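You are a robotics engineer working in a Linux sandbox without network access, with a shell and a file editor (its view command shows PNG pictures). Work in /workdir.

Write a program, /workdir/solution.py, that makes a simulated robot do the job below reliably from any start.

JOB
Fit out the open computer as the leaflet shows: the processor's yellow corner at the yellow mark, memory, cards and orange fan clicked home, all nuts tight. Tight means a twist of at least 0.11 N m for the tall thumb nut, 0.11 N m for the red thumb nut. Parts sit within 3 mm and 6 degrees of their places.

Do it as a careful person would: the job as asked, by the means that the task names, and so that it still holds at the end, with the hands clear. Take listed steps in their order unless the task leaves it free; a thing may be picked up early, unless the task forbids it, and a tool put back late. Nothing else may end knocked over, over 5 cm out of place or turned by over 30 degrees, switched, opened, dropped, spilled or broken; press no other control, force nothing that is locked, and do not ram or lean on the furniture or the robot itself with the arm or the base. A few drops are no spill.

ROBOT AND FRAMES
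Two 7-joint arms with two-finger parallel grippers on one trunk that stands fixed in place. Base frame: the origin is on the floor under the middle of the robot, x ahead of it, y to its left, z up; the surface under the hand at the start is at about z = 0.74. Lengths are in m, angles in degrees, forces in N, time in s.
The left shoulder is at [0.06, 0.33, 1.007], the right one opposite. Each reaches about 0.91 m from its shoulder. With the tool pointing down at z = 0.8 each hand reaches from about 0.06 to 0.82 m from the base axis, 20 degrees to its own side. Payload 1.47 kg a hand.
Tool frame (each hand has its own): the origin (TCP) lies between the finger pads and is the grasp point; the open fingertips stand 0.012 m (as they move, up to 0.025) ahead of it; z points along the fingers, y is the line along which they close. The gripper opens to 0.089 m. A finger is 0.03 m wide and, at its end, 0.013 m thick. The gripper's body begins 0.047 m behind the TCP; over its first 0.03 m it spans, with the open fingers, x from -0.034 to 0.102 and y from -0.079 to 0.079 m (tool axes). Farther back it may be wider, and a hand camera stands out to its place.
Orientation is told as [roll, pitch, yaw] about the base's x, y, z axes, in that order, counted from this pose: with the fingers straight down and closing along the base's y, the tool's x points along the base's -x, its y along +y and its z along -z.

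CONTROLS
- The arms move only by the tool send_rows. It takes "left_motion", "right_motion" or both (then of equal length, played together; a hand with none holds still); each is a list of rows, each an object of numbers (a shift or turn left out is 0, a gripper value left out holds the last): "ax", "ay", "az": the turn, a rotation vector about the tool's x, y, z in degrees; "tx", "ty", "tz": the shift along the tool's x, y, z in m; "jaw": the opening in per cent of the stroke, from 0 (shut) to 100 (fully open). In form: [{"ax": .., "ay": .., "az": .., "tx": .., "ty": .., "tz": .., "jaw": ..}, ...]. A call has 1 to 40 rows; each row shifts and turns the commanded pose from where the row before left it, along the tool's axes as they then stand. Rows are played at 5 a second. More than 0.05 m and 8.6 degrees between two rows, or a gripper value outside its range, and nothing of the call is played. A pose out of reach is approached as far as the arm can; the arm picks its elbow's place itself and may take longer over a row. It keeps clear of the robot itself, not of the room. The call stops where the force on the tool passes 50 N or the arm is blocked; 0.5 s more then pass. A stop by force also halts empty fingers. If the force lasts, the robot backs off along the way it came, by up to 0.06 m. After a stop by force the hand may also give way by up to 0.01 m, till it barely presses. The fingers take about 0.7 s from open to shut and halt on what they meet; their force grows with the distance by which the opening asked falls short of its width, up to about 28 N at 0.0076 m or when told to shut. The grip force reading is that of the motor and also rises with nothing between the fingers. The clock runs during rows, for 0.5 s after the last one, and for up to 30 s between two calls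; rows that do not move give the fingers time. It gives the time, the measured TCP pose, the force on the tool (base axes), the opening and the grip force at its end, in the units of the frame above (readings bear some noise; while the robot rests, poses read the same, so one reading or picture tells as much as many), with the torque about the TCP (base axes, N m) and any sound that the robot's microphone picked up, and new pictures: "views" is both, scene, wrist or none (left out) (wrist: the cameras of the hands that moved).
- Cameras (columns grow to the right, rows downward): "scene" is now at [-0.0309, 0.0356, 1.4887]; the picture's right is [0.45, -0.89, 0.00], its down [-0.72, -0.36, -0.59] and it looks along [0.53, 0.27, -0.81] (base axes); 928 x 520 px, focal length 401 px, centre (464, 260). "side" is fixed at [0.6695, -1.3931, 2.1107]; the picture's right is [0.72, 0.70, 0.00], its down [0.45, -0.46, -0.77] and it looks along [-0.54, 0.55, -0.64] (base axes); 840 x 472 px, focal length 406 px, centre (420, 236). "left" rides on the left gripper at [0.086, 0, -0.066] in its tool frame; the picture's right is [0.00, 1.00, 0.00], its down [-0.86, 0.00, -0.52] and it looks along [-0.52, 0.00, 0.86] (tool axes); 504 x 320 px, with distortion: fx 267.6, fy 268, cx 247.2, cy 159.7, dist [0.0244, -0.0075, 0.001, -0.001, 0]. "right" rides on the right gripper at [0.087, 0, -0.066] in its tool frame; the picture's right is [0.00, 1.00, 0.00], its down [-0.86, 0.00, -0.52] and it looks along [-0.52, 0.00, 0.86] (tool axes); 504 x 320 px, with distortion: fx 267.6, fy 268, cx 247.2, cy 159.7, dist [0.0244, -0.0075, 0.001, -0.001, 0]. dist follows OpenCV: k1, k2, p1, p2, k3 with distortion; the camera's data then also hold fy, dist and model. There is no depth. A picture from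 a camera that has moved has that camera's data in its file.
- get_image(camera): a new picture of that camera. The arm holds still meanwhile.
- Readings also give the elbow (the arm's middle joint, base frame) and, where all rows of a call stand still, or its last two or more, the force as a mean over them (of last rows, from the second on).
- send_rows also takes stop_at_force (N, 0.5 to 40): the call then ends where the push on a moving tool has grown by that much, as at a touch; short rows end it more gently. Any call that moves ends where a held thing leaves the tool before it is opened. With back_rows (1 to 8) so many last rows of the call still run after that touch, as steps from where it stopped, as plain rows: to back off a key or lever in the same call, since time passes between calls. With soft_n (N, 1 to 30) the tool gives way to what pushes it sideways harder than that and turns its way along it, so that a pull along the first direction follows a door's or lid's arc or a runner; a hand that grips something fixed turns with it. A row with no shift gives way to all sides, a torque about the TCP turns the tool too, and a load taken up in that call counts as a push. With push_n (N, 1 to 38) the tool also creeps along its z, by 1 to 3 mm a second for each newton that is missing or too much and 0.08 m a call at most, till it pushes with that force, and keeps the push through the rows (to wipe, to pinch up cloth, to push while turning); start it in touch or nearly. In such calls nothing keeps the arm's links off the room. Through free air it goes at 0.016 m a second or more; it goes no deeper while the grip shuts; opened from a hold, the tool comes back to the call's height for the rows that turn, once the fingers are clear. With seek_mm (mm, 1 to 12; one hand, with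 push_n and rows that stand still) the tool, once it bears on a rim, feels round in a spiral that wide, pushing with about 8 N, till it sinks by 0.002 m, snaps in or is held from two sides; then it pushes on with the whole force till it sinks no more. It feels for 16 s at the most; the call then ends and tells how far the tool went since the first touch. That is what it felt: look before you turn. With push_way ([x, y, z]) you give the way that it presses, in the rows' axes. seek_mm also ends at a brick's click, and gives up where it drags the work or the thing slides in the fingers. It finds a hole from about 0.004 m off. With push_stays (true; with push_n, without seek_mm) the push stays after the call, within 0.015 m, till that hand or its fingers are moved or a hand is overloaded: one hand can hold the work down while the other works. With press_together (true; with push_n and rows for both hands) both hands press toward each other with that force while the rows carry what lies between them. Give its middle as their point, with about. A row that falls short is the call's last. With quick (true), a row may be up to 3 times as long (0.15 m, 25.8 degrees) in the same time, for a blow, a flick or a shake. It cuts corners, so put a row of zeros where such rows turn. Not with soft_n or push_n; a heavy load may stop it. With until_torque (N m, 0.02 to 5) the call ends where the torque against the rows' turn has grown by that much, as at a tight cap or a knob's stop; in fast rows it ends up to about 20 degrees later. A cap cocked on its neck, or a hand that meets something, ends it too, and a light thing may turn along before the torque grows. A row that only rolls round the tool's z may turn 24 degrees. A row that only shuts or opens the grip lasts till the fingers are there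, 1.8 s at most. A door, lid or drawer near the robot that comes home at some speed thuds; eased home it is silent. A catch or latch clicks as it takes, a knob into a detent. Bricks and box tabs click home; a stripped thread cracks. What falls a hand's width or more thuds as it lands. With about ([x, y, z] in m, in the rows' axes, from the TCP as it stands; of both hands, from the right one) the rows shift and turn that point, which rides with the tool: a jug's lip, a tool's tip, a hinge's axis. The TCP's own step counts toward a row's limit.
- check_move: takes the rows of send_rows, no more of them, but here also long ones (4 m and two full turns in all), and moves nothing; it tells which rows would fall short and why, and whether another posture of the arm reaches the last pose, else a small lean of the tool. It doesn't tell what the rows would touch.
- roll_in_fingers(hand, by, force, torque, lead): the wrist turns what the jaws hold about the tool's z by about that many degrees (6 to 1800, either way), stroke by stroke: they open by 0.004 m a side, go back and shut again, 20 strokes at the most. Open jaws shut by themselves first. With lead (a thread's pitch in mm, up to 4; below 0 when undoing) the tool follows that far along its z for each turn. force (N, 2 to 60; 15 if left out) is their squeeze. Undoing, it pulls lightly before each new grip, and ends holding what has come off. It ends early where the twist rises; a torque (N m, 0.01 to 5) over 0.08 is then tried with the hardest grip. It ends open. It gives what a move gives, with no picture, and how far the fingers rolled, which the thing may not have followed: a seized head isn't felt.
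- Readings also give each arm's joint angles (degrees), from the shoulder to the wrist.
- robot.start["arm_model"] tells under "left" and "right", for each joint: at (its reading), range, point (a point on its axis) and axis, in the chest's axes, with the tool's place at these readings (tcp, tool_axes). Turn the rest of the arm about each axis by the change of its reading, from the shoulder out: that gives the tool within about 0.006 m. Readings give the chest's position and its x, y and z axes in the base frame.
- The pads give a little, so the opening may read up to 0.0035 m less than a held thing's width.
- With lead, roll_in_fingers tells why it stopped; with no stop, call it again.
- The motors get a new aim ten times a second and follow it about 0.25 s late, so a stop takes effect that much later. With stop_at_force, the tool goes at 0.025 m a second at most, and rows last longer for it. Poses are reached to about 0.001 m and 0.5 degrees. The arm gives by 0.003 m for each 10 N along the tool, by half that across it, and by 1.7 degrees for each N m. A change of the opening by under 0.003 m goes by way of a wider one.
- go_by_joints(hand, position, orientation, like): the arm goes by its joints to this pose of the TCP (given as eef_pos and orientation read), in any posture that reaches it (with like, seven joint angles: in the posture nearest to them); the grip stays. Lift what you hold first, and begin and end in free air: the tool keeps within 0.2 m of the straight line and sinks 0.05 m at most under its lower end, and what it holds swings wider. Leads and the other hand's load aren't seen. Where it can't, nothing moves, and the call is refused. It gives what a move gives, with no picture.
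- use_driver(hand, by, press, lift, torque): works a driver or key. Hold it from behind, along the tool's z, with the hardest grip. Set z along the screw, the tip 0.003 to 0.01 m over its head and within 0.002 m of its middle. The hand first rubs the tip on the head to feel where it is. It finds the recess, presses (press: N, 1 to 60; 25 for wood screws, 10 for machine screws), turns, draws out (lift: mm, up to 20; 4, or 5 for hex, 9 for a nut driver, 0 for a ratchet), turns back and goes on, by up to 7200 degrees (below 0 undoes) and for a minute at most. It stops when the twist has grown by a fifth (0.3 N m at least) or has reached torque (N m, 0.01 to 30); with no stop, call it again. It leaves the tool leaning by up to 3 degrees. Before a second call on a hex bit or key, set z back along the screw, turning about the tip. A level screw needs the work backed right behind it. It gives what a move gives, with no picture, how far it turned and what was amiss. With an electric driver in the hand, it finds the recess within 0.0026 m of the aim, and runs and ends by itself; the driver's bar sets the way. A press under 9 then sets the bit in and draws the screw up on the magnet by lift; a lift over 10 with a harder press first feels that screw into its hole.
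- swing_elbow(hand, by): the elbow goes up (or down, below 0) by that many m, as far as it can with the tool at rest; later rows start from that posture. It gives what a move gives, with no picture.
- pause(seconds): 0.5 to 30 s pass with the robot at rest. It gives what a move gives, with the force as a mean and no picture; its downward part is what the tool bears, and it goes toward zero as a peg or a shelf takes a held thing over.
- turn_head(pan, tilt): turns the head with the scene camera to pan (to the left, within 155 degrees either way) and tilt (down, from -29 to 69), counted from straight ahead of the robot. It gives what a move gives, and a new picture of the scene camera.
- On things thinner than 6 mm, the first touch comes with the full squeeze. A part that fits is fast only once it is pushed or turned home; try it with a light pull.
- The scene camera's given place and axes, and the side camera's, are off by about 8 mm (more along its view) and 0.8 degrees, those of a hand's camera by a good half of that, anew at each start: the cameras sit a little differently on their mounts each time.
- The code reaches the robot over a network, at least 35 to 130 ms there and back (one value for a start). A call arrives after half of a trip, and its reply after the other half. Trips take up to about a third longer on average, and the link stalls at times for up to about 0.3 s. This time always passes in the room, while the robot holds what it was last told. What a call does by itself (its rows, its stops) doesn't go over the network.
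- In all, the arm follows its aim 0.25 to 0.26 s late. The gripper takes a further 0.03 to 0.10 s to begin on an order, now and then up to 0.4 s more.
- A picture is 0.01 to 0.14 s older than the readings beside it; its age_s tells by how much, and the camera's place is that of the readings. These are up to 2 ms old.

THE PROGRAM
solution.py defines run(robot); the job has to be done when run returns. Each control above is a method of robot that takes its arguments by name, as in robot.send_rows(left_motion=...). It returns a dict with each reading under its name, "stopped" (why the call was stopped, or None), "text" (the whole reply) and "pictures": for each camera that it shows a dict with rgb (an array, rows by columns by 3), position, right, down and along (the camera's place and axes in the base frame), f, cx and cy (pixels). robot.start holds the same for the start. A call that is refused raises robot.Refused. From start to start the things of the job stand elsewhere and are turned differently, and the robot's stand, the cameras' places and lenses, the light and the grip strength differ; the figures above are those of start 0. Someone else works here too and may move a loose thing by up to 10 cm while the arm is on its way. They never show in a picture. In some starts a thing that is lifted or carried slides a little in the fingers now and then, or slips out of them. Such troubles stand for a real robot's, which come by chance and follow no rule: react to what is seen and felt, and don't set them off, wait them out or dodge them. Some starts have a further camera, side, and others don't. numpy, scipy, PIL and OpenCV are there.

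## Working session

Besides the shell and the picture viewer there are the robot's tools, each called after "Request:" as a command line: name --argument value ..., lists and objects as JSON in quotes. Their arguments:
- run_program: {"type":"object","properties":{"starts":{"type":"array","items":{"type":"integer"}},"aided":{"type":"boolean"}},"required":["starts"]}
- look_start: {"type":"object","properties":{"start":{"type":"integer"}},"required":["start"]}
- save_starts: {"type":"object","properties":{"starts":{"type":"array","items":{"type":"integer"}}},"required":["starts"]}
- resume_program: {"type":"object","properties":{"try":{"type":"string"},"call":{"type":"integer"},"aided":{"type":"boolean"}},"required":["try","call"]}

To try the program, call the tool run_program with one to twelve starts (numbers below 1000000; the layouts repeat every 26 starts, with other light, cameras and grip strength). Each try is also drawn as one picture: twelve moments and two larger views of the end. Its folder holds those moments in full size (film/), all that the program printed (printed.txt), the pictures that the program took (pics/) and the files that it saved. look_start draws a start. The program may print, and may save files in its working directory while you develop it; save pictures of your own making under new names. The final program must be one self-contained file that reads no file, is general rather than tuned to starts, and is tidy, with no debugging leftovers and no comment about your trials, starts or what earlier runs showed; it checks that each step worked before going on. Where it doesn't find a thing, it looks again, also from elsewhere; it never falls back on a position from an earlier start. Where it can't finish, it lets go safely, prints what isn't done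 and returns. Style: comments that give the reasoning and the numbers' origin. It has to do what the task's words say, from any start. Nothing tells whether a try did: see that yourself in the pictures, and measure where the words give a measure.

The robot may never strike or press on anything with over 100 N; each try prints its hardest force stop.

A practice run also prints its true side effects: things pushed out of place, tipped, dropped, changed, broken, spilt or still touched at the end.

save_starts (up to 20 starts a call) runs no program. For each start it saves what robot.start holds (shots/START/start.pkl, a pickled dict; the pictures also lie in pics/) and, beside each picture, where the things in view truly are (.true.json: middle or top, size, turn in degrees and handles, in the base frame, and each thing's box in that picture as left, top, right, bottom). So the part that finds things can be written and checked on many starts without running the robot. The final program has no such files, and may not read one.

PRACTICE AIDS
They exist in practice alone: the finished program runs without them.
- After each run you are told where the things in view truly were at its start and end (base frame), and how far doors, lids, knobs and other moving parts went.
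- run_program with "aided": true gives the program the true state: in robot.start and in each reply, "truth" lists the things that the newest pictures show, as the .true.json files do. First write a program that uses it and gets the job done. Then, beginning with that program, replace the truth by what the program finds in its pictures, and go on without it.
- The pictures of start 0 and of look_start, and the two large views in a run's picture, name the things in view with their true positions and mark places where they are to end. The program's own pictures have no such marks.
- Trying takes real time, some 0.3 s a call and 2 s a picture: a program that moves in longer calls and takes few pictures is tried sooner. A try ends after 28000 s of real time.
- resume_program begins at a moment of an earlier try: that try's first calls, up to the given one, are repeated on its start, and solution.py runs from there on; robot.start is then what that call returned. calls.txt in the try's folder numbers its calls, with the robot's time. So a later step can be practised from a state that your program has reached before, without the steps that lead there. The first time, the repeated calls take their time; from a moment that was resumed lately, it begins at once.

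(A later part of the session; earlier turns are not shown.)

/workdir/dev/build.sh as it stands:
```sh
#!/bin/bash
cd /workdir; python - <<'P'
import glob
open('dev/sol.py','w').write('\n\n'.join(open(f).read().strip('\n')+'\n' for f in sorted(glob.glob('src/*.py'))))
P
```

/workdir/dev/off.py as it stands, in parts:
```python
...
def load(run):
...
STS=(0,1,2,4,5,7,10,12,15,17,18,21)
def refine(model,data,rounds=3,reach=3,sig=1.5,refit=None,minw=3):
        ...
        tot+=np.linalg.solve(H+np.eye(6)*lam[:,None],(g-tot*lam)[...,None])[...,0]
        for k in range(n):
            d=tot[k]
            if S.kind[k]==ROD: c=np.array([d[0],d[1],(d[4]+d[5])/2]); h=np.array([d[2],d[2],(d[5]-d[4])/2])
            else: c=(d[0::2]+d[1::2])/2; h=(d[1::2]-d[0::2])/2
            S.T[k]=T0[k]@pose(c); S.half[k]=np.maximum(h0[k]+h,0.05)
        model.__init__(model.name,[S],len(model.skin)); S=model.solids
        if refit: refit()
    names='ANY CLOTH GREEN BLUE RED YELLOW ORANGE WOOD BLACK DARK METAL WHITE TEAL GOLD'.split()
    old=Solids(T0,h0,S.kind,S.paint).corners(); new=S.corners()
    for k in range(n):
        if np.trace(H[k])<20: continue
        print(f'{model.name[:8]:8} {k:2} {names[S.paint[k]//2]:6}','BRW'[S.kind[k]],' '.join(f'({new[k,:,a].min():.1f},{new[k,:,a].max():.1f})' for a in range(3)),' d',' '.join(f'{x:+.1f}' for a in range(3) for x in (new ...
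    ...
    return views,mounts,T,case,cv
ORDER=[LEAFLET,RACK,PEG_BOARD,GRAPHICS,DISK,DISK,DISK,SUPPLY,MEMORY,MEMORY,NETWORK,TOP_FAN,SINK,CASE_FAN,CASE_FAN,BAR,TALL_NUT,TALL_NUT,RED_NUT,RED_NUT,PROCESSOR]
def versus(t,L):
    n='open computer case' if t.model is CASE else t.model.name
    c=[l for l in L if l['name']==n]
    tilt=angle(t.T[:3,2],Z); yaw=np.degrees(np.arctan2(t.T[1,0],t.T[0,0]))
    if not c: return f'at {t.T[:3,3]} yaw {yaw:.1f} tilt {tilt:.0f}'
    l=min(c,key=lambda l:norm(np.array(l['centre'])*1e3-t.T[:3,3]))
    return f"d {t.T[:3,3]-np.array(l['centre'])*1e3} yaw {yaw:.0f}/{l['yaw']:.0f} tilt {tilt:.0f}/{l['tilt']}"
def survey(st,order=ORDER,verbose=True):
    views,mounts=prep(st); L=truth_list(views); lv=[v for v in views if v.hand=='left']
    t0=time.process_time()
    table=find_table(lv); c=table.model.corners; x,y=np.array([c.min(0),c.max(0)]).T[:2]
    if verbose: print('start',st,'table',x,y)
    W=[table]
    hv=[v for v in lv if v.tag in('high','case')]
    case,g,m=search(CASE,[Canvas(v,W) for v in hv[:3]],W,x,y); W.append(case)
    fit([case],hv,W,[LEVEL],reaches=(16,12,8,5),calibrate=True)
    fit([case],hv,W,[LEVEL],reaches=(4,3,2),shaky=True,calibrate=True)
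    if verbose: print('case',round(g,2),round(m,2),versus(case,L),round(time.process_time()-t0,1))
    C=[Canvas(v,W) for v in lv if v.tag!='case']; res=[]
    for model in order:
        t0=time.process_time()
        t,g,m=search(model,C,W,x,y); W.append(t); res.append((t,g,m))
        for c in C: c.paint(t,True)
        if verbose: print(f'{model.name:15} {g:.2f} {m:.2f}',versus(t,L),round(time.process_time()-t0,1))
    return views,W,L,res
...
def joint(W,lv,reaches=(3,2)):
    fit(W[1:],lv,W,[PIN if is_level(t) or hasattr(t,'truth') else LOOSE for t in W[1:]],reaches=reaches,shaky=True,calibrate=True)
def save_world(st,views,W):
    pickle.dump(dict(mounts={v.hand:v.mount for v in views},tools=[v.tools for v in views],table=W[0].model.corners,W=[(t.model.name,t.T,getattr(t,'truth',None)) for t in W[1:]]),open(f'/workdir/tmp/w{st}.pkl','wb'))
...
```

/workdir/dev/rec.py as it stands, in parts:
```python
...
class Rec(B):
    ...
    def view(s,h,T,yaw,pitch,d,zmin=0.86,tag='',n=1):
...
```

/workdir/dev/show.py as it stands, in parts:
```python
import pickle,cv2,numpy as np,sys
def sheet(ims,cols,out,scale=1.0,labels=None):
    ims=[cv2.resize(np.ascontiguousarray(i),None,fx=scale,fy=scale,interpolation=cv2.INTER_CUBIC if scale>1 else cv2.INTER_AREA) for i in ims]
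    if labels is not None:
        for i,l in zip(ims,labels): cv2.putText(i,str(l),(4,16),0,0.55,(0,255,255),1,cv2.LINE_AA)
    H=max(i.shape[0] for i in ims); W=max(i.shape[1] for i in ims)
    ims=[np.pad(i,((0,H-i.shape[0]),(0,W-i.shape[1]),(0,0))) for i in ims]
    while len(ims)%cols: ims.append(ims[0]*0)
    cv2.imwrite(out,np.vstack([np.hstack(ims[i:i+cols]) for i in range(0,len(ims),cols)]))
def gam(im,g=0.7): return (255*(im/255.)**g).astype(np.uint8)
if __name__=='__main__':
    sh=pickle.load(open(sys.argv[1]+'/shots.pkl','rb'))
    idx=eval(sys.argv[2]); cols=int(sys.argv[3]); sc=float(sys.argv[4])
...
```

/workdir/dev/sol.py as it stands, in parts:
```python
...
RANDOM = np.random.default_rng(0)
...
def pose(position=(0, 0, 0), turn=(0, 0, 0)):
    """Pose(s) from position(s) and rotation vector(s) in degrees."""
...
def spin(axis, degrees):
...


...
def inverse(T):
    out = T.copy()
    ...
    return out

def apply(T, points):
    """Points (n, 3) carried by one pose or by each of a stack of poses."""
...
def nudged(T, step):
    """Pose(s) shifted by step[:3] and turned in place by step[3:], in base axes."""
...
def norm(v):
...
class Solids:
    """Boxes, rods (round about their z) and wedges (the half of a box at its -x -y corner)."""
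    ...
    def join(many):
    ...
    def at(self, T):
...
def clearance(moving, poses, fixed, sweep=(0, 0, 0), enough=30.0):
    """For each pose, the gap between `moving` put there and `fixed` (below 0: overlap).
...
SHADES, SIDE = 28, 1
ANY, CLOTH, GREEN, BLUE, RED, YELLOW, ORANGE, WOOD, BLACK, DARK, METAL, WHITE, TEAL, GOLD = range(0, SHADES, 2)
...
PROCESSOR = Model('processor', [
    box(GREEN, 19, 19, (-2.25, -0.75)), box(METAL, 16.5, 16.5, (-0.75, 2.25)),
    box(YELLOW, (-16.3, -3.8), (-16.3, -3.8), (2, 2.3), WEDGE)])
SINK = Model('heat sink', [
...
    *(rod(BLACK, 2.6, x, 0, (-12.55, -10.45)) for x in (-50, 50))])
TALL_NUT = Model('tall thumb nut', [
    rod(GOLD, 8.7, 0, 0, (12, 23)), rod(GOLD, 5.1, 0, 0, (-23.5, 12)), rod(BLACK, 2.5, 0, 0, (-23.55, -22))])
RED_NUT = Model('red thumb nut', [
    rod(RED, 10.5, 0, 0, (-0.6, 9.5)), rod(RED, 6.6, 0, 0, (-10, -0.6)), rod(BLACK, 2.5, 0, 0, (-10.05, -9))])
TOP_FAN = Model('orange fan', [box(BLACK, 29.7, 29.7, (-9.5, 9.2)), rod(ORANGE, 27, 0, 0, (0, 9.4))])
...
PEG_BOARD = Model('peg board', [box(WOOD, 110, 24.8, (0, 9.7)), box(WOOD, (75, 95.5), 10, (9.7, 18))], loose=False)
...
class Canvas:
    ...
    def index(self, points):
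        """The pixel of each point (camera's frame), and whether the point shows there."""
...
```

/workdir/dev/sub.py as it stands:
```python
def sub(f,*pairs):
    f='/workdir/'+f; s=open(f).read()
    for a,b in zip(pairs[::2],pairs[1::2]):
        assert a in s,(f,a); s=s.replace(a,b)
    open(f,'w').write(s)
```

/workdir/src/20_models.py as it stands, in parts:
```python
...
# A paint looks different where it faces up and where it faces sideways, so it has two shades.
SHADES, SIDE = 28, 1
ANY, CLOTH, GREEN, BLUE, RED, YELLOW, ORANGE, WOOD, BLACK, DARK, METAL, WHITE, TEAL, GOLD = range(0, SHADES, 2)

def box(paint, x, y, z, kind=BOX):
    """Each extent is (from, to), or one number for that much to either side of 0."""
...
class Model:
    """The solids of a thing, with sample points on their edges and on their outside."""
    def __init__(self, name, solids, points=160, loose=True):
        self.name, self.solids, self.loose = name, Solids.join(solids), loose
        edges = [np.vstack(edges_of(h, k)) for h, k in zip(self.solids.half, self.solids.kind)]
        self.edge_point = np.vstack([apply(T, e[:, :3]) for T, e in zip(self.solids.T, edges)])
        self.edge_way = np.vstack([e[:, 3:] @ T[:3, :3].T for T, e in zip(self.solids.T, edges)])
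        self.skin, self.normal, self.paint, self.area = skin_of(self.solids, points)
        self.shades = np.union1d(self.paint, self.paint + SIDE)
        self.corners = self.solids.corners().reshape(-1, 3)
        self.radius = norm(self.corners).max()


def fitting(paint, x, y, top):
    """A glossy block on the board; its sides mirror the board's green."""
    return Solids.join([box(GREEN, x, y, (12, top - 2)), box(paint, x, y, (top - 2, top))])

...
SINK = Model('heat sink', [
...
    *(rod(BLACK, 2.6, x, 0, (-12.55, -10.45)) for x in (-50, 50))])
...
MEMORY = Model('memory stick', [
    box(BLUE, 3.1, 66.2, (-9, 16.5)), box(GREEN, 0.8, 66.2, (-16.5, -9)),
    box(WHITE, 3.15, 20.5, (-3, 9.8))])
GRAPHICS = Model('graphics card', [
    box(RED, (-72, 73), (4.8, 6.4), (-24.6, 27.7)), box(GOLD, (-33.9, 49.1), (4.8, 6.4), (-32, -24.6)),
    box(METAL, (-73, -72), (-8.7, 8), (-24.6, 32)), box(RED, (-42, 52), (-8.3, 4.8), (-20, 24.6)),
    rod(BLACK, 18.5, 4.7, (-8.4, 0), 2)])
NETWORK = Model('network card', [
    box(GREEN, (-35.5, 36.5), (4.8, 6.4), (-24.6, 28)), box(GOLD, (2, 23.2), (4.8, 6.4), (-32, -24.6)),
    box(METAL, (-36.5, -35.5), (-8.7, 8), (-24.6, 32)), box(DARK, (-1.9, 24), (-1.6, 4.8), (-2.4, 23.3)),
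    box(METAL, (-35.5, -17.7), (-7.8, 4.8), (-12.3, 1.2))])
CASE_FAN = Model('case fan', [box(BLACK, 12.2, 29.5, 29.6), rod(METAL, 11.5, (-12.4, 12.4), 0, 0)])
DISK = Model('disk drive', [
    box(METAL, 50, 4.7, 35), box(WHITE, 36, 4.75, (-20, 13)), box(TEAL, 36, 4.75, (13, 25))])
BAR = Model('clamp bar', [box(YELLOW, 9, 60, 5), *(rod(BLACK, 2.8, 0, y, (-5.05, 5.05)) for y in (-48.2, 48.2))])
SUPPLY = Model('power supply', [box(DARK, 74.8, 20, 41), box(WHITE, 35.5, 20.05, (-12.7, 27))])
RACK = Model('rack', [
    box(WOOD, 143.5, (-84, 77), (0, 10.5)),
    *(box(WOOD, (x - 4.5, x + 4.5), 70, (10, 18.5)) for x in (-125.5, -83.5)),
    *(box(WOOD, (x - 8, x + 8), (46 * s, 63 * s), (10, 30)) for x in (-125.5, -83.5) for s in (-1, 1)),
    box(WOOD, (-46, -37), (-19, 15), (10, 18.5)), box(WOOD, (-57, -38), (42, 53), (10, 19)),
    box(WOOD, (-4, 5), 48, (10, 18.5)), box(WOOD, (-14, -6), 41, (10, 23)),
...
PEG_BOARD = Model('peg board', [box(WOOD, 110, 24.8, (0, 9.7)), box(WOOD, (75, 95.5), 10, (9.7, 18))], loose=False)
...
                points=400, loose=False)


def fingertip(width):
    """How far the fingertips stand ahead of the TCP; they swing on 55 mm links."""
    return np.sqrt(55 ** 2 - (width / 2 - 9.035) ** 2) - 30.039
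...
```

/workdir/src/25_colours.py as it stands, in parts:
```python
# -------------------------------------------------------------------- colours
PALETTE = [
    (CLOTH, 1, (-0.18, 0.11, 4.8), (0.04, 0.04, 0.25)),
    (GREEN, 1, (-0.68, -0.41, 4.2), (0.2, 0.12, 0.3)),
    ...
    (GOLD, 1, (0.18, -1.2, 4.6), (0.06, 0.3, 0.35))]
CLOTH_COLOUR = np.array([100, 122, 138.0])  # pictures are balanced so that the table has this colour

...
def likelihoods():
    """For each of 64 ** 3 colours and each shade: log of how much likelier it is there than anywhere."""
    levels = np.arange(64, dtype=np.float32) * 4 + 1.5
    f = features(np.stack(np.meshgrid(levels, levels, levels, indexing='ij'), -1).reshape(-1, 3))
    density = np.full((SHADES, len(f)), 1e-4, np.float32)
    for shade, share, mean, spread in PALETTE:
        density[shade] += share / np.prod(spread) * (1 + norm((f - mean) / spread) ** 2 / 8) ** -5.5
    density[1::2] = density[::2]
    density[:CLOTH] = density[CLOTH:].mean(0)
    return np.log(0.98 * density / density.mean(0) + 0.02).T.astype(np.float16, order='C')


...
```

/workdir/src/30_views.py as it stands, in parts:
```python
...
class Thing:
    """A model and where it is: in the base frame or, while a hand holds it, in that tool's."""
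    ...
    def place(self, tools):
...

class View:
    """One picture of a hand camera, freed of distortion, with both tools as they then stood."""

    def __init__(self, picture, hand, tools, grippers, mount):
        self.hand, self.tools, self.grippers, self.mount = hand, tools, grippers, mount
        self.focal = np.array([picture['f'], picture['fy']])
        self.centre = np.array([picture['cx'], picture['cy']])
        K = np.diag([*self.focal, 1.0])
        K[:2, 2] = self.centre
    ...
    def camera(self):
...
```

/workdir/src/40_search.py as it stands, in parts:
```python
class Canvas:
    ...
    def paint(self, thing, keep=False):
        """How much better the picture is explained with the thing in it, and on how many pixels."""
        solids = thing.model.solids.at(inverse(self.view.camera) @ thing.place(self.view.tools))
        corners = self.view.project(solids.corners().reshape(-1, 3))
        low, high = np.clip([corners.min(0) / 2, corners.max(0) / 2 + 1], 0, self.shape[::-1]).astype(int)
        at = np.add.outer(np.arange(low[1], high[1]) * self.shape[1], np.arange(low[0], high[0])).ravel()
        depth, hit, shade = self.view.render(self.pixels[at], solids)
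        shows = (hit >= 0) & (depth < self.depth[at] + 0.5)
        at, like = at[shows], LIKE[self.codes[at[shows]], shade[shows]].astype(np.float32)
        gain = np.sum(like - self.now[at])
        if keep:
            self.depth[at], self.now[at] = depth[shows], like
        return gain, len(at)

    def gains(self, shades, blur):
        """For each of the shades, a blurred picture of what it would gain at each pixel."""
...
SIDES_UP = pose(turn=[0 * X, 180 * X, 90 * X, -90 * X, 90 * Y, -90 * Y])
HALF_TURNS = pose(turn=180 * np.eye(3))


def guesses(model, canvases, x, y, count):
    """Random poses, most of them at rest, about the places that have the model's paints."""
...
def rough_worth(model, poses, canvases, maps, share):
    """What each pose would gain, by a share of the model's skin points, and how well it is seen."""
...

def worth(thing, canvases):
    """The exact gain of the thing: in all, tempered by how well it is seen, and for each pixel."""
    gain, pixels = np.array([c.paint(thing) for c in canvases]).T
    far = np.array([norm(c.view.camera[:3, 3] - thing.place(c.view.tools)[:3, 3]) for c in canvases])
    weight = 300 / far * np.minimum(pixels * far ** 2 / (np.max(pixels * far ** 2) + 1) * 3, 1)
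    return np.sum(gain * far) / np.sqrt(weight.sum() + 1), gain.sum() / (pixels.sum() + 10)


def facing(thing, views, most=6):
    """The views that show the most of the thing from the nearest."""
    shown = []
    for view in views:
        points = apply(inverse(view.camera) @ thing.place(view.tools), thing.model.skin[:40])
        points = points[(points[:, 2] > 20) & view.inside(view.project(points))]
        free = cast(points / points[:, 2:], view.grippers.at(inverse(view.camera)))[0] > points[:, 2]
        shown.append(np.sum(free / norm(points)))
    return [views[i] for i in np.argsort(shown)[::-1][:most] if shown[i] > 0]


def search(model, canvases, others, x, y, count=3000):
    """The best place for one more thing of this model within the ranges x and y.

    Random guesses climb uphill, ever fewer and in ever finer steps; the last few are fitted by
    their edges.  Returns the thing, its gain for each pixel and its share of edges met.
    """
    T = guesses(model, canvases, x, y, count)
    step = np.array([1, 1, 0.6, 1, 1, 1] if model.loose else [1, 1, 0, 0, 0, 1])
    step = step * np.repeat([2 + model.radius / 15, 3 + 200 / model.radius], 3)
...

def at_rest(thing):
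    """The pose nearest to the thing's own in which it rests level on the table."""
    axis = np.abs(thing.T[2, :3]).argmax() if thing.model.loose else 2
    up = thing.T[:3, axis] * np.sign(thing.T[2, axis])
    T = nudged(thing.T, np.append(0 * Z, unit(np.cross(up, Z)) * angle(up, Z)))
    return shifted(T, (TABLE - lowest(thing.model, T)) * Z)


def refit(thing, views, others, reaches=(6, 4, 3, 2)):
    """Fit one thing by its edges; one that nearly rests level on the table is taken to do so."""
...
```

```bash
cd /workdir && cat > dev/palfit.py <<'E'
import sys,pickle,numpy as np,glob
from collections import defaultdict
NAMES='ANY CLOTH GREEN BLUE RED YELLOW ORANGE WOOD BLACK DARK METAL WHITE TEAL GOLD'.split()
D=defaultdict(list)
for f in glob.glob('/workdir/tmp/pal*.pkl'):
    for s,l in pickle.load(open(f,'rb')).items(): D[s]+=l
rng=np.random.default_rng(0)
def data(s,N=6000):
    by=defaultdict(list)
    for n,k,f in D.get(s,[]): by[n].append(f)
    by={n:np.vstack(f) for n,f in by.items()}
    if not by: return np.zeros((0,3))
    w={n:min(len(f),1500)**0.7 for n,f in by.items()}; W=sum(w.values()); N=min(N,4*sum(map(len,by.values())))
    return np.vstack([f[rng.integers(len(f),size=int(N*w[n]/W))] for n,f in by.items()])
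def em(f,K):
    best=None
    for t in range(5):
        mu=f[rng.integers(len(f),size=K)].copy(); sd=np.tile(f.std(0),(K,1)); pi=np.ones(K)/K
        for it in range(40):
            d=(((f[:,None]-mu)/sd)**2).sum(-1); p=pi/sd.prod(1)*(1+d/8)**-5.5; ll=np.log(p.sum(1)+0.05).mean(); r=p/(p.sum(1,keepdims=True)+0.05); u=r*11/(8+d)
            pi=r.sum(0)/r.sum(); mu=u.T@f/u.sum(0)[:,None]; sd=np.sqrt(np.einsum('nk,nki->ki',u,(f[:,None]-mu)**2)/r.sum(0)[:,None]+np.array([0.018,0.018,0.12])**2)
        if best is None or ll>best[0]: best=(ll,pi,mu,sd)
    return best
out=[]
for s in range(2,28):
    a,b=data(s),data(s^1); f=np.vstack([a,b[rng.permutation(len(b))[:max(150,2000-len(a))]]])
    res=[em(f,K) for K in (1,2,3)]; K=0
    while K<2 and res[K+1][0]-res[K][0]>0.2: K+=1
    ll,pi,mu,sd=res[K]; o=np.argsort(-pi)
    name=NAMES[s//2]+(' + SIDE' if s%2 else '')
    print(name,len(a),np.round([r[0] for r in res],2),file=sys.stderr)
    g=lambda v:', '.join(f'{x:.2f}'.replace('-0.00','0.00') for x in v)
    out+=[f'    ({name}, {pi[k]:.2f}, ({g(mu[k])}), ({g(sd[k])})),' for k in o]
s=open('/workdir/src/25_colours.py').read(); a=s.index('PALETTE = ['); b=s.index('CLOTH_COLOUR =')
s=s[:a]+'PALETTE = [\n'+'\n'.join(out)+'\n]\n'+s[b:]
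s=s.replace("    density[1::2] = density[::2]\n","")
open('/workdir/src/25_colours.py','w').write(s); print('\n'.join(out))
E
python dev/palfit.py 2>/dev/null
cat > tmp/s.py <<'E'
import sys; sys.path.insert(0,'/workdir/dev')
from off import *
for st in STS[int(sys.argv[1])::2]:
    t0=time.process_time(); views,W,L,res=survey(st,verbose=False); lv=[v for v in views if v.hand=='left']; joint(W,lv)
    print(st,round(time.process_time()-t0),versus(W[1],L))
    for t,g,m in res:
        s=versus(t,L); bad=s.startswith('d') and (max(abs(float(x)) for x in s.split('[')[1].split(']')[0].split())>2.5)
        if bad or g<2 or m<0.4 or t.model is PEG_BOARD and abs(t.T[1,0]+1)>0.1 or t.model in(RED_NUT,TALL_NUT,PROCESSOR,TOP_FAN,SINK) and t.T[2,2]<0.7: print(f'    {t.model.name} {g:.1f} {m:.2f}',s)
    pickle.dump([(t.model.name,t.T,g,m) for t,g,m in res],open(f'tmp/res{st}.pkl','wb'))
    for t in W: pass
    save_world(st+1000,views,W)
E
time (python tmp/s.py 0 > tmp/o0 & python tmp/s.py 1 > tmp/o1; wait); cat tmp/o0 tmp/o1
```

```text
    (CLOTH, 1.00, (-0.18, 0.11, 4.84), (0.02, 0.02, 0.24)),
    (CLOTH + SIDE, 1.00, (-0.18, 0.11, 4.83), (0.02, 0.02, 0.23)),
    (GREEN, 0.41, (-0.70, -0.47, 4.11), (0.12, 0.08, 0.28)),
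    (GREEN, 0.35, (-0.98, -0.70, 4.15), (0.08, 0.08, 0.21)),
    (GREEN, 0.24, (-0.38, -0.26, 4.41), (0.17, 0.11, 0.29)),
    (GREEN + SIDE, 0.74, (-0.49, -0.57, 3.59), (0.26, 0.23, 0.33)),
    (GREEN + SIDE, 0.26, (-0.08, -0.08, 4.57), (0.07, 0.06, 0.27)),
    (BLUE, 0.49, (-0.69, 0.59, 4.48), (0.13, 0.04, 0.25)),
    (BLUE, 0.28, (-0.45, 0.49, 4.58), (0.11, 0.08, 0.31)),
    (BLUE, 0.23, (-0.68, 0.84, 3.67), (0.18, 0.14, 0.30)),
    (BLUE + SIDE, 0.61, (0.04, 0.24, 3.24), (0.17, 0.22, 0.46)),
    (BLUE + SIDE, 0.39, (-0.53, 0.66, 3.74), (0.28, 0.17, 0.43)),
    (RED, 1.00, (1.21, -0.21, 4.29), (0.15, 0.06, 0.19)),
    (RED + SIDE, 1.00, (1.25, -0.23, 3.78), (0.26, 0.16, 0.36)),
    (YELLOW, 0.69, (0.13, -1.51, 4.88), (0.02, 0.26, 0.17)),
    (YELLOW, 0.31, (0.10, -0.82, 5.03), (0.04, 0.20, 0.18)),
    (YELLOW + SIDE, 0.52, (0.21, -0.93, 3.57), (0.12, 0.45, 0.37)),
    (YELLOW + SIDE, 0.48, (0.13, -1.30, 4.69), (0.04, 0.40, 0.34)),
    (ORANGE, 0.43, (0.96, -0.67, 4.31), (0.14, 0.16, 0.32)),
    (ORANGE, 0.39, (0.68, -0.35, 4.84), (0.07, 0.12, 0.23)),
    (ORANGE, 0.19, (1.32, -0.18, 3.28), (0.39, 0.19, 0.36)),
    (ORANGE + SIDE, 0.44, (0.94, -0.68, 4.35), (0.13, 0.15, 0.30)),
    (ORANGE + SIDE, 0.38, (0.68, -0.35, 4.83), (0.07, 0.11, 0.22)),
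    (ORANGE + SIDE, 0.18, (1.28, -0.23, 3.31), (0.37, 0.22, 0.37)),
    (WOOD, 0.47, (0.22, -0.44, 4.66), (0.03, 0.07, 0.19)),
    (WOOD, 0.30, (0.28, -0.61, 4.33), (0.04, 0.08, 0.24)),
    (WOOD, 0.23, (0.44, -0.56, 3.60), (0.08, 0.16, 0.34)),
    (WOOD + SIDE, 0.51, (0.44, -0.52, 3.41), (0.11, 0.21, 0.40)),
    (WOOD + SIDE, 0.36, (0.23, -0.48, 4.29), (0.05, 0.11, 0.31)),
    (WOOD + SIDE, 0.13, (0.02, -0.08, 4.28), (0.08, 0.11, 0.31)),
    (BLACK, 0.54, (0.05, -0.08, 3.75), (0.05, 0.05, 0.37)),
    (BLACK, 0.46, (-0.01, 0.00, 4.38), (0.04, 0.04, 0.27)),
    (BLACK + SIDE, 1.00, (-0.01, -0.03, 3.10), (0.09, 0.09, 0.51)),
    (DARK, 0.81, (-0.03, 0.02, 4.55), (0.03, 0.03, 0.30)),
    (DARK, 0.19, (0.00, -0.06, 3.93), (0.05, 0.05, 0.27)),
    (DARK + SIDE, 0.72, (-0.10, 0.04, 3.61), (0.06, 0.05, 0.47)),
    (DARK + SIDE, 0.28, (0.10, -0.17, 3.81), (0.07, 0.10, 0.45)),
    (METAL, 1.00, (-0.02, -0.04, 4.81), (0.03, 0.05, 0.34)),
    (METAL + SIDE, 0.67, (-0.06, -0.02, 4.45), (0.06, 0.08, 0.32)),
    (METAL + SIDE, 0.33, (0.24, -0.32, 3.85), (0.25, 0.16, 0.29)),
    (WHITE, 0.80, (-0.01, -0.06, 5.07), (0.03, 0.03, 0.21)),
    (WHITE, 0.20, (0.03, -0.17, 4.33), (0.04, 0.07, 0.33)),
    (WHITE + SIDE, 0.80, (0.00, -0.05, 4.78), (0.03, 0.04, 0.34)),
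    (WHITE + SIDE, 0.20, (0.05, -0.13, 4.08), (0.08, 0.11, 0.36)),
    (TEAL, 0.73, (-1.16, -0.01, 3.99), (0.17, 0.03, 0.20)),
    (TEAL, 0.27, (-0.47, -0.07, 4.09), (0.27, 0.05, 0.30)),
    (TEAL + SIDE, 0.73, (-1.15, -0.01, 4.00), (0.17, 0.03, 0.20)),
    (TEAL + SIDE, 0.27, (-0.47, -0.07, 4.09), (0.27, 0.05, 0.30)),
    (GOLD, 0.48, (0.19, -1.26, 4.57), (0.03, 0.14, 0.17)),
    (GOLD, 0.30, (0.25, -1.64, 4.50), (0.03, 0.14, 0.18)),
    (GOLD, 0.22, (0.01, -0.66, 4.54), (0.14, 0.13, 0.38)),
    (GOLD + SIDE, 0.72, (0.16, -1.21, 3.99), (0.09, 0.24, 0.23)),
    (GOLD + SIDE, 0.28, (0.01, -0.52, 4.20), (0.06, 0.25, 0.23)),
0 34 d [  0.1   -0.79 -46.99] yaw -88/-88 tilt 0/0
    rack 4.0 0.21 at [513.71 634.03 740.  ] yaw -0.5 tilt 0
    disk drive 2.6 0.13 d [-107.71 -630.23   -3.07] yaw 91/-90 tilt 36/0
    memory stick 0.8 0.18 d [ -69.29 -579.02   38.08] yaw -117/0 tilt 117/0
    red thumb nut 5.4 0.42 at [684.57  20.44 768.04] yaw -114.0 tilt 177
    red thumb nut 5.5 0.41 at [763.37 202.28 756.6 ] yaw 102.2 tilt 171
    processor 3.7 0.00 d [119.97 387.94  24.88] yaw 12/142 tilt 123/39
2 36 d [  0.5   -0.54 -47.  ] yaw -90/-90 tilt 0/0
    rack 3.8 0.23 at [634.32 598.27 740.  ] yaw 4.7 tilt 0
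    disk drive 2.5 0.34 d [-16.81  -2.41   9.54] yaw -67/-85 tilt 41/0
    disk drive 2.2 0.14 d [-212.88 -643.91   -9.71] yaw -84/-85 tilt 144/0
    memory stick 1.0 0.10 d [  19.24 -546.56   39.45] yaw -158/5 tilt 91/0
    network card 2.7 0.13 d [  42.22 -541.4   -10.62] yaw -108/-85 tilt 95/0
    red thumb nut 4.9 0.37 at [875.22 131.22 752.31] yaw -91.9 tilt 162
5 35 d [ -0.13   0.19 -47.  ] yaw -90/-90 tilt 0/0
    leaflet 4.0 0.18 at [648.19 414.15 740.  ] yaw -1.4 tilt 0
    rack 4.2 0.28 at [481.92 626.03 740.  ] yaw 1.2 tilt 0
    disk drive 2.3 0.12 d [-104.86 -658.83  -25.38] yaw 63/-89 tilt 86/0
    disk drive 2.2 0.17 d [-149.83 -680.65   -5.48] yaw 1/-89 tilt 152/0
    red thumb nut 5.4 0.36 at [674.27  61.63 757.09] yaw 88.0 tilt 174
    red thumb nut 4.9 0.30 at [614.92  -6.79 767.13] yaw -44.7 tilt 167
    processor 2.2 0.62 d [ 12.81 363.61  20.42] yaw -14/-162 tilt 123/18
10 34 d [ -0.19  -0.45 -47.  ] yaw -90/-90 tilt 0/0
    leaflet 4.1 0.38 at [643.7 387.3 740. ] yaw 0.4 tilt 0
    rack 3.4 0.17 at [472.85 564.57 740.  ] yaw 179.5 tilt 0
    disk drive 3.7 0.13 d [-158.98 -610.58  -20.39] yaw -9/-91 tilt 148/0
    disk drive 1.5 0.15 d [ 129.96 -554.95  -15.59] yaw -168/-91 tilt 22/0
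    heat sink 1.2 0.19 d [-389.07   22.88   16.99] yaw 163/2 tilt 84/0
    red thumb nut 5.6 0.47 d [ 0.89 -0.38  8.51] yaw -100/143 tilt 179/0
    red thumb nut 4.5 0.40 d [ 66.41 -94.49  14.99] yaw -41/143 tilt 117/0
    processor 3.9 0.58 d [ 10.35 328.32  21.49] yaw -87/-180 tilt 120/20
15 36 d [  0.6   -0.32 -47.  ] yaw -87/-87 tilt 0/0
    leaflet 3.6 0.28 at [689.25 363.71 740.  ] yaw -3.5 tilt 0
    rack 4.4 0.24 at [514.79 540.61 740.  ] yaw -178.9 tilt 0
    disk drive 1.7 0.11 d [-150.34 -673.61  -14.36] yaw -36/-89 tilt 150/0
    power supply 1.8 0.46 d [ 0.65 -1.05 -0.57] yaw -64/-64 tilt 1/0
    network card 3.2 0.17 d [ 102.91 -561.08   -2.53] yaw 176/-89 tilt 104/0
    red thumb nut 5.5 0.39 d [ 0.27 -0.06  6.56] yaw -74/40 tilt 169/0
    red thumb nut 5.1 0.34 d [-0.12 -0.83  6.34] yaw -90/-90 tilt 164/0
18 37 d [ -0.13   0.35 -47.  ] yaw 90/90 tilt 0/0
    leaflet 4.2 0.28 at [680.63 400.05 740.  ] yaw 0.6 tilt 0
    rack 4.1 0.20 at [513.9 564.7 740. ] yaw -3.6 tilt 0
    disk drive 2.2 0.18 d [-127.01 -628.77   -6.58] yaw -79/-94 tilt 147/0
    disk drive 2.1 0.13 d [ -61.12 -508.18  -18.15] yaw 28/-94 tilt 153/0
    memory stick 0.8 0.11 d [ -72.96 -546.23   26.9 ] yaw 11/-4 tilt 116/0
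    red thumb nut 4.5 0.25 d [ 0.98 -0.89  6.36] yaw -151/45 tilt 171/0
    red thumb nut 4.5 0.27 d [ 0.53 -0.93  8.2 ] yaw 111/38 tilt 176/0
    processor 3.2 0.47 d [-23.17 330.88  29.69] yaw 96/-35 tilt 109/0
1 36 d [  0.36  -0.49 -47.  ] yaw -91/-92 tilt 0/0
    leaflet 4.0 0.33 at [724.69 438.6  740.  ] yaw 1.0 tilt 0
    rack 4.1 0.20 at [567.34 585.64 740.  ] yaw -0.5 tilt 0
    disk drive 2.6 0.13 d [ -74.42 -650.46   -2.78] yaw 108/-91 tilt 147/0
    disk drive 2.0 0.16 d [ -56.36 -499.53   -4.88] yaw 6/-91 tilt 91/0
    power supply 1.8 0.30 d [3.91 1.83 2.53] yaw -83/98 tilt 3/0
    memory stick 2.5 0.09 d [ 77.19 -95.42 -15.19] yaw -86/-1 tilt 32/0
    memory stick 1.8 0.04 d [ 17.84 -70.53 -10.19] yaw -68/-1 tilt 165/0
    case fan 3.8 0.35 d [ 1.73 -3.11 -0.4 ] yaw -74/-74 tilt 0/0
    case fan 4.0 0.32 d [ 1.73 -1.14  1.88] yaw 110/-72 tilt 6/0
    red thumb nut 4.4 0.27 at [735.77  88.55 764.71] yaw -102.2 tilt 160
    red thumb nut 4.8 0.35 at [799.99 -22.   755.99] yaw -127.1 tilt 170
4 36 d [ -0.31  -0.77 -47.  ] yaw -95/-95 tilt 0/0
    leaflet 3.7 0.29 at [688.1 334.  740. ] yaw 0.5 tilt 0
    rack 4.5 0.25 at [520.13 553.88 740.  ] yaw -4.6 tilt 0
    disk drive 2.1 0.11 d [-110.41 -670.43  -13.65] yaw -55/-95 tilt 147/0
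    power supply 1.9 0.23 d [3.67 0.38 0.  ] yaw 109/-66 tilt 0/0
    memory stick 0.9 0.15 d [ -30.38 -543.04   33.74] yaw -134/-5 tilt 90/0
    network card 2.7 0.15 d [  71.74 -543.1    -1.74] yaw 72/-95 tilt 94/0
    red thumb nut 5.3 0.36 d [ 0.49 -0.7   8.37] yaw 51/-143 tilt 176/0
    red thumb nut 4.7 0.44 d [ -47.78 -143.14    0.  ] yaw -8/-143 tilt 127/0
    processor 2.5 0.50 d [130.62 319.04  35.8 ] yaw 106/-171 tilt 125/39
7 35 d [  0.82   0.21 -47.  ] yaw -85/-86 tilt 0/0
    leaflet 3.7 0.40 at [728.39 347.17 740.  ] yaw 0.1 tilt 0
    rack 3.9 0.19 at [561.26 546.5  740.  ] yaw 1.8 tilt 0
    disk drive 2.2 0.13 d [ -42.48 -536.68  -22.99] yaw 174/-88 tilt 164/0
    memory stick 0.6 0.09 d [  -9.85 -524.46   38.35] yaw -128/2 tilt 75/0
    network card 2.3 0.27 d [ 88.05 -13.77   4.98] yaw -93/-88 tilt 17/0
    tall thumb nut 3.5 0.92 d [ 6.13 -0.13 -3.78] yaw -122/-168 tilt 3/0
    red thumb nut 5.3 0.35 at [825.86  75.05 754.05] yaw 30.8 tilt 173
    red thumb nut 5.0 0.37 at [769.09 -23.09 757.48] yaw 8.5 tilt 167
    processor 2.1 0.15 d [-52.59 323.66  40.05] yaw -82/139 tilt 127/0
12 34 d [  0.02  -0.42 -47.  ] yaw -95/-96 tilt 0/0
    leaflet 4.1 0.28 at [740.29 384.54 740.  ] yaw 1.6 tilt 0
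    rack 3.5 0.16 at [585.03 585.68 740.  ] yaw 176.1 tilt 0
    disk drive 3.2 0.09 d [-168.79 -636.16  -16.18] yaw -164/-94 tilt 153/0
    disk drive 2.4 0.14 d [-7.88  2.85 -4.17] yaw -63/-94 tilt 39/0
    disk drive 2.8 0.42 d [ 4.83  1.65 -5.01] yaw -94/-94 tilt 1/0
    memory stick 5.2 0.48 d [ 0.18 -2.84 -1.86] yaw 176/-4 tilt 2/0
    network card 2.3 0.22 d [ -39.76 -527.6    -7.5 ] yaw -88/-94 tilt 90/0
    heat sink 3.6 0.45 d [1.15 0.41 2.54] yaw 82/82 tilt 11/0
    case fan 3.1 0.35 d [-0.04 -1.27 -0.4 ] yaw -83/-85 tilt 0/0
    red thumb nut 4.8 0.32 d [0.21 0.84 6.85] yaw 96/-47 tilt 177/0
    red thumb nut 3.5 0.24 d [ 5.78 -2.49 -0.03] yaw -166/-111 tilt 165/0
    processor 2.5 0.40 d [ 51.12 357.79  28.46] yaw -3/180 tilt 120/0
17 36 d [  1.25  -0.12 -47.  ] yaw -91/-91 tilt 0/0
    leaflet 3.9 0.37 at [798.01 384.6  740.  ] yaw -0.5 tilt 0
    rack 4.8 0.18 at [635.27 584.32 740.  ] yaw 1.1 tilt 0
    peg board 6.1 0.64 at [765.44  30.84 740.  ] yaw 90.4 tilt 0
    disk drive 2.5 0.21 d [-19.33  -0.55   1.61] yaw 89/-89 tilt 148/0
    disk drive 2.6 0.10 d [-160.62 -641.31    8.02] yaw -88/-89 tilt 162/0
    case fan 3.2 0.20 d [ 2.28 20.01 13.22] yaw -25/-91 tilt 79/0
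    case fan 1.4 0.09 d [161.81 106.16  21.55] yaw 45/-97 tilt 41/0
    red thumb nut 4.9 0.38 at [753.93  98.04 765.33] yaw 166.2 tilt 174
    red thumb nut 4.6 0.44 at [869.6  -30.35 753.68] yaw -116.9 tilt 170
21 39 d [  0.56  -0.48 -47.  ] yaw -91/-91 tilt 0/0
    rack 3.7 0.26 at [527.03 548.64 740.  ] yaw 0.9 tilt 0
    power supply 2.9 0.50 d [ 4.36 -1.37  0.07] yaw -100/-101 tilt 7/0
    memory stick -0.0 0.10 d [119.2   96.45 -29.95] yaw -165/1 tilt 89/0
    red thumb nut 5.4 0.46 d [ 0.51 -0.32 -1.15] yaw -121/88 tilt 94/90
    red thumb nut 5.1 0.46 d [-0.03  0.78  2.21] yaw -141/77 tilt 100/0
    processor 0.0 0.74 d [ 48.9  389.92  28.44] yaw 91/136 tilt 122/0
real	3m38.586s
user	7m8.815s
sys	0m2.354s
```

```bash
cd /workdir && python - <<'P'
import sys; sys.path.insert(0,'/workdir/dev')
from sub import sub
sub('src/20_models.py',"SHADES, SIDE = 28, 1\nANY, CLOTH, GREEN, BLUE, RED, YELLOW, ORANGE, WOOD, BLACK, DARK, METAL, WHITE, TEAL, GOLD = range(0, SHADES, 2)",
"SHADES, SIDE = 30, 1\n(ANY, CLOTH, GREEN, BLUE, RED, YELLOW, ORANGE, WOOD, BLACK, DARK, METAL, WHITE, TEAL, GOLD,\n PRINT) = range(0, SHADES, 2)",
"LEAFLET = Model('leaflet', [box(WHITE, (0, 4), 209, (4, 340)).at(spin(Y, 30)), box(WHITE, (0, 180), 209, (0, 4))],\n                points=400, loose=False)",
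"""LEAFLET = Model('leaflet', [
    box(WHITE, (0, 4), 209, (4, 340)).at(spin(Y, 30)), box(PRINT, (-0.1, 1), 200, (13, 330)).at(spin(Y, 30)),
    box(WHITE, (0, 180), 209, (0, 4))], points=400, loose=False)
# Where parts normally stand in the rack; a search begins there as well as everywhere else.
RACK_SLOTS = {MEMORY: pose([(-125.5, 0, 28.5), (-83.5, 0, 28.5)]), NETWORK: pose([(-47, 11, 44)], -90 * Z),
              GRAPHICS: pose([(-5, 7.5, 44)], -90 * Z), DISK: pose([(x, 0, 47) for x in (42.5, 84.5, 126.5)], 90 * Z)}""",
"        self.radius = norm(self.corners).max()\n","""        self.radius = norm(self.corners).max()
        # Turned about its first solid, which is its most striking one, it looks much the same.
        pivot = pose(self.solids.T[0, :3, 3])
        turns = [0 * Z, 180 * Z, 180 * X, 180 * Y, 90 * Z, -90 * Z, 90 * X, -90 * X]
        self.lookalikes = pivot @ pose(turn=turns[:8 if loose else 2]) @ inverse(pivot)
""",
"box(ORANGE, 18, 18, (-17.5, -12.5)), box(METAL, 60, 9, (-12.5, -10.5)), box(METAL, 27, 27, (-11, 17.6)),","box(METAL, 27, 27, (-11, 17.6)), box(METAL, 60, 9, (-12.5, -10.5)), box(ORANGE, 18, 18, (-17.5, -12.5)),")
sub('src/25_colours.py',"    density[:CLOTH] = density[CLOTH:].mean(0)\n","    density[:CLOTH] = density[CLOTH:PRINT].mean(0)\n    density[PRINT:] = density[GREEN:PRINT].max(0) / 3  # the leaflet has pictures of every part\n","density / density.mean(0)","density / density[ANY]")
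s=open('src/40_search.py').read(); a=s.index("def worth("); b=s.index("def facing("); c=s.index("def search("); d=s.index("def at_rest(")
s=s[:a]+'''def worth(thing, canvases, others):
    """The exact gain of the thing, tempered by how well it is seen and by how it is borne."""
    gain, _, pixels = np.array([c.paint(thing) for c in canvases]).T
    far = np.array([norm(c.view.camera[:3, 3] - thing.T[:3, 3]) for c in canvases])
    seen = np.sum(300 / far * np.minimum(3 * pixels * far ** 2 / (np.max(pixels * far ** 2) + 1), 1))
    gap = clearance(thing.model.solids, thing.T, solids_of(others))[0]
    return np.sum(gain * far) / np.sqrt(seen + 1) * (0.85 if gap > 3 else 1)


def likeness(thing, canvases):
    """How well the pixels that the thing would cover have its colours, and are better for it."""
    gain, like, pixels = np.sum([c.paint(thing) for c in canvases], 0)
    return min(gain, like) / (pixels + 20)


'''+s[b:c]+'''def search(model, canvases, others, x, y, seeds=()):
    """The best place for one more thing of this model within the ranges x and y.

    Random guesses and the seeds climb uphill, ever fewer and in ever finer steps; the last
    few are fitted by their edges.  Returns the thing, its likeness and its share of edges met.
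    """
    T = np.vstack([guesses(model, canvases, x, y, 3000), np.reshape(seeds, (-1, 4, 4))])
    step = np.array([1, 1, 0.6, 1, 1, 1] if model.loose else [1, 1, 0, 0, 0, 1])
    step = step * np.repeat([2 + model.radius / 15, 3 + 200 / model.radius], 3)
    for keep, rounds, blur, share, size in ((120, 4, 2, 0.3, 1), (24, 7, 1.2, 0.6, 0.6), (10, 10, 0.6, 1, 0.3)):
        maps = [c.gains(model.shades, blur) for c in canvases]
        T = distinct(model, T[np.argsort(-np.divide(*rough_worth(model, T, canvases, maps, share)))], keep)
        if keep < 100:
            T = np.vstack([T, (T[:2, None] @ model.lookalikes[1:4]).reshape(-1, 4, 4)])
        for _ in range(rounds):
            steps = RANDOM.normal(size=(len(T), 8, 6)) * step * size * (RANDOM.random((len(T), 8, 6)) < 0.5)
            steps[:, 0] = 0
            tries = nudged(T[:, None], steps)
            value = rough_worth(model, tries.reshape(-1, 4, 4), canvases, maps, share)[0]
            T = tries[np.arange(len(T)), value.reshape(len(T), -1).argmax(1)]
    views = [c.view for c in canvases]

    def best(poses, count):
        return sorted((Thing(model, T) for T in poses), key=lambda t: -worth(t, canvases, others))[:count]

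    few = best(T, 3)
    for thing in few:
        refit(thing, views, others)
    thing, = best(best([t.T for t in few], 1)[0].T @ model.lookalikes, 1)
    met = refit(thing, views, others, (3, 2))
    return thing, likeness(thing, canvases), met


def distinct(model, poses, count):
    """The first of the poses, leaving out those that all but repeat an earlier one."""
    marks = apply(poses[:4 * count], model.skin[:4]).reshape(-1, 12)
    return poses[:4 * count][~np.tril(norm(marks[:, None] - marks) < 6, -1).any(1)][:count]


'''+s[d:]
s=s.replace('''        """How much better the picture is explained with the thing in it, and on how many pixels."""''','''        """Over the pixels that the thing covers: what they gain, their likelihood and their number."""''').replace("return gain, len(at)","return gain, like.sum(), len(at)").replace("HALF_TURNS = pose(turn=180 * np.eye(3))\n","")
open('src/40_search.py','w').write(s)
sub('src/30_views.py',"class View:",'''def solids_of(things):
    """The solids of those things that lie in a known place."""
    return Solids.join([t.model.solids.at(t.T) for t in things if t.T is not None and t.hand is None])


class View:''')
sub('dev/off.py',"ORDER=[LEAFLET,RACK,PEG_BOARD,GRAPHICS,DISK,DISK,DISK,SUPPLY,MEMORY,MEMORY,NETWORK,TOP_FAN,SINK,CASE_FAN,CASE_FAN,BAR,TALL_NUT,TALL_NUT,RED_NUT,RED_NUT,PROCESSOR]","ORDER=[LEAFLET,RACK,PEG_BOARD,GRAPHICS,TOP_FAN,BAR,SUPPLY,CASE_FAN,CASE_FAN,DISK,DISK,DISK,MEMORY,MEMORY,SINK,NETWORK,TALL_NUT,TALL_NUT,RED_NUT,RED_NUT,PROCESSOR]",
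"        t,g,m=search(model,C,W,x,y); W.append(t); res","        seeds=[(r.T@spin(Z,[0,180]))[:,None]@RACK_SLOTS[model] for r in W if r.model is RACK and model in RACK_SLOTS]\n        t,g,m=search(model,C,W,x,y,seeds); W.append(t); res")
sub('tmp/s.py',"g<2 or m<0.4","g<0.7 or m<0.3 and t.model.loose or t.model is RACK and (t.T[0,0]<0)")
sub('dev/palfit.py',"for s in range(2,28)","for s in range(2,28)")
P
time (python tmp/s.py 0 > tmp/o0 & python tmp/s.py 1 > tmp/o1; wait); cat tmp/o0 tmp/o1
```

```text
0 41 d [  0.09  -0.8  -46.99] yaw -88/-88 tilt 0/0
    rack 0.2 0.22 at [513.71 634.06 740.  ] yaw -0.5 tilt 0
    disk drive 1.3 0.08 d [-137.74  256.75  -24.2 ] yaw -178/-90 tilt 136/0
    processor 1.3 0.54 d [117.84 395.82  16.19] yaw -2/142 tilt 120/39
2 43 d [  0.49  -0.56 -47.  ] yaw -90/-90 tilt 0/0
    rack -0.1 0.21 at [633.53 598.24 740.  ] yaw 4.7 tilt 0
    orange fan 0.4 0.43 d [ 0.37 -0.22  0.11] yaw 43/-137 tilt 3/0
    case fan 0.1 0.15 d [106.62  37.93 -16.75] yaw 173/-6 tilt 95/0
    disk drive -0.3 0.36 d [-13.34  -0.7    4.88] yaw -76/-85 tilt 46/0
    heat sink 0.4 0.12 d [281.98 546.81  17.01] yaw 5/-4 tilt 21/0
    network card 0.6 0.49 d [ 0.79  0.93 -1.64] yaw -85/-85 tilt 2/0
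    tall thumb nut -2.3 0.12 d [-225.55 -107.01   -0.31] yaw 98/35 tilt 147/0
    red thumb nut 1.7 0.52 at [877.03 131.55 750.39] yaw -86.4 tilt 107
    processor 0.9 0.43 d [152.66 282.01  11.23] yaw -1/115 tilt 121/0
5 39 d [ -0.14   0.17 -47.  ] yaw -90/-90 tilt 0/0
    rack 0.3 0.28 at [481.92 626.   740.  ] yaw 1.2 tilt 0
    orange fan 0.7 0.25 d [-85.54  88.76  13.65] yaw -175/120 tilt 154/0
    heat sink 0.9 0.12 d [337.92 654.36  11.94] yaw -68/0 tilt 81/0
    processor 1.0 0.56 d [ 12.27 364.04  17.21] yaw 158/-162 tilt 111/18
10 45 d [ -0.2   -0.39 -47.  ] yaw -90/-90 tilt 0/0
    rack -0.5 0.24 at [472.54 571.34 740.  ] yaw -0.6 tilt 0
    disk drive 0.0 0.12 d [169.34  51.11  -8.09] yaw -3/-91 tilt 28/0
    disk drive -0.5 0.13 d [ 135.19 -555.18  -20.72] yaw 167/-91 tilt 149/0
    heat sink -0.6 0.14 d [-193.07  556.37   32.59] yaw -89/2 tilt 62/0
    red thumb nut 1.3 0.41 d [ 66.17 -94.59  13.89] yaw 156/143 tilt 110/0
    processor 0.9 0.65 d [ 11.08 329.39  19.12] yaw 95/-180 tilt 119/20
15 43 d [  0.58  -0.34 -47.  ] yaw -87/-87 tilt 0/0
    rack 0.6 0.22 at [514.2  547.42 740.  ] yaw 1.2 tilt 0
    orange fan 0.3 0.48 d [ 0.05 -1.    0.5 ] yaw -171/-171 tilt 0/0
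    network card 0.7 0.50 d [ 248.24 -334.5    -9.58] yaw 87/-89 tilt 27/0
18 41 d [ -0.15   0.35 -47.  ] yaw 90/90 tilt 0/0
    rack 0.2 0.20 at [514.05 564.77 740.  ] yaw -3.6 tilt 0
    case fan 0.3 0.29 d [151.14 -33.07 -15.18] yaw -53/89 tilt 87/0
    heat sink 0.3 0.21 d [301.54 582.41  17.95] yaw 17/17 tilt 7/0
    network card 0.6 0.23 d [ 200.87 -264.81   -5.22] yaw 88/115 tilt 17/11
    red thumb nut 1.7 0.45 d [ 1.59 -1.53  2.06] yaw -152/45 tilt 99/0
1 44 d [  0.36  -0.59 -47.  ] yaw -91/-92 tilt 0/0
    rack 0.3 0.19 at [566.93 584.3  740.  ] yaw -1.4 tilt 0
    power supply 1.8 0.41 d [ 2.68 -1.84  1.46] yaw 99/98 tilt 1/0
    case fan 0.4 0.26 d [142.38 -15.01 -17.75] yaw -104/-72 tilt 85/0
    case fan 0.8 0.36 d [ 2.59 -1.24  1.71] yaw -71/-74 tilt 4/0
    disk drive 0.8 0.28 d [0.04 2.19 3.96] yaw -91/-91 tilt 2/0
    disk drive 0.5 0.10 d [166.33 108.08 -32.45] yaw 174/-91 tilt 86/0
    memory stick -0.8 0.09 d [ 86.64 -94.54 -10.64] yaw 89/-1 tilt 36/0
    heat sink 0.6 0.34 d [203.81 245.75  23.04] yaw 24/12 tilt 66/0
4 42 d [ -0.29  -0.79 -47.  ] yaw -95/-95 tilt 0/0
    rack 0.6 0.26 at [520.4  553.89 740.  ] yaw -4.7 tilt 0
    case fan 0.1 0.43 d [183.64  -0.3  -14.13] yaw -82/-81 tilt 89/0
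    heat sink 0.0 0.11 d [-223.99  -68.04   11.9 ] yaw 11/-9 tilt 95/0
    network card 0.7 0.43 d [ 247.02 -356.54   -7.63] yaw -30/-95 tilt 102/0
    red thumb nut 1.7 0.71 d [ -46.33 -144.63    2.3 ] yaw -100/-143 tilt 177/0
    processor 0.2 0.10 d [239.98 675.79   8.94] yaw 96/-171 tilt 55/39
7 41 d [  0.84   0.14 -47.  ] yaw -85/-86 tilt 0/0
    rack 0.0 0.18 at [561.33 546.7  740.  ] yaw 1.8 tilt 0
    network card 0.8 0.42 d [ 245.35 -336.66   -5.36] yaw -108/-88 tilt 143/0
    tall thumb nut 1.3 0.64 d [ 5.73 -0.28 -3.28] yaw -80/-168 tilt 3/0
    processor 0.2 0.06 d [ 76.85 667.68  12.56] yaw 152/139 tilt 56/0
12 42 d [  0.05  -0.42 -47.  ] yaw -95/-96 tilt 0/0
    rack -0.3 0.18 at [578.33 593.12 740.  ] yaw -3.9 tilt 0
    case fan -0.3 0.11 d [197.42 504.49  -2.56] yaw 25/-85 tilt 103/0
    disk drive 0.7 0.44 d [-5.59  2.53 -6.57] yaw -91/-94 tilt 33/0
    disk drive 1.3 0.12 d [119.84  18.3   -2.73] yaw 155/-94 tilt 39/0
    memory stick 2.0 0.56 d [ 0.19 -3.13 -1.37] yaw -4/-4 tilt 2/0
    heat sink 1.4 0.44 d [ 6.93 -0.03 -5.5 ] yaw -98/82 tilt 4/0
    network card 0.9 0.34 d [ 236.3  -346.59    0.88] yaw -70/-94 tilt 102/0
    tall thumb nut -2.7 0.21 d [-164.63    3.66   23.03] yaw 149/26 tilt 30/0
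    red thumb nut 1.1 0.48 d [ 8.69 -0.14 -1.3 ] yaw -51/-111 tilt 94/0
    processor -0.8 0.20 d [-291.43  175.34   42.69] yaw 161/180 tilt 53/0
17 40 d [  1.19  -0.08 -47.  ] yaw -91/-91 tilt 0/0
    peg board 2.2 0.64 at [765.49  30.9  740.  ] yaw 90.4 tilt 0
    case fan 0.8 0.20 d [  4.9  -17.53   3.66] yaw 33/-97 tilt 76/0
    case fan 0.2 0.17 d [128.29  27.92 -20.94] yaw 168/-91 tilt 95/0
    disk drive -0.5 0.36 d [-15.7    0.97   7.38] yaw 100/-89 tilt 45/0
    disk drive 1.3 0.08 d [136.95   3.75 -10.01] yaw 146/-89 tilt 37/0
    memory stick -0.8 0.35 d [ 236.06 -312.84   65.18] yaw 86/1 tilt 57/0
21 43 d [  0.55  -0.51 -47.  ] yaw -91/-91 tilt 0/0
    rack -0.2 0.26 at [527.02 548.67 740.  ] yaw 0.9 tilt 0
    heat sink 0.7 0.61 d [ 0.15 -0.67  0.5 ] yaw 94/95 tilt 0/0
    red thumb nut 1.9 0.57 d [ 4.44 -0.71 -3.61] yaw 75/88 tilt 72/90
    red thumb nut 1.7 0.67 d [ 4.   -3.21 -0.04] yaw -147/77 tilt 101/0
    processor -0.8 0.44 d [ 51.53 375.69  47.28] yaw 104/136 tilt 125/0
real	4m16.901s
user	8m24.207s
sys	0m3.263s
```

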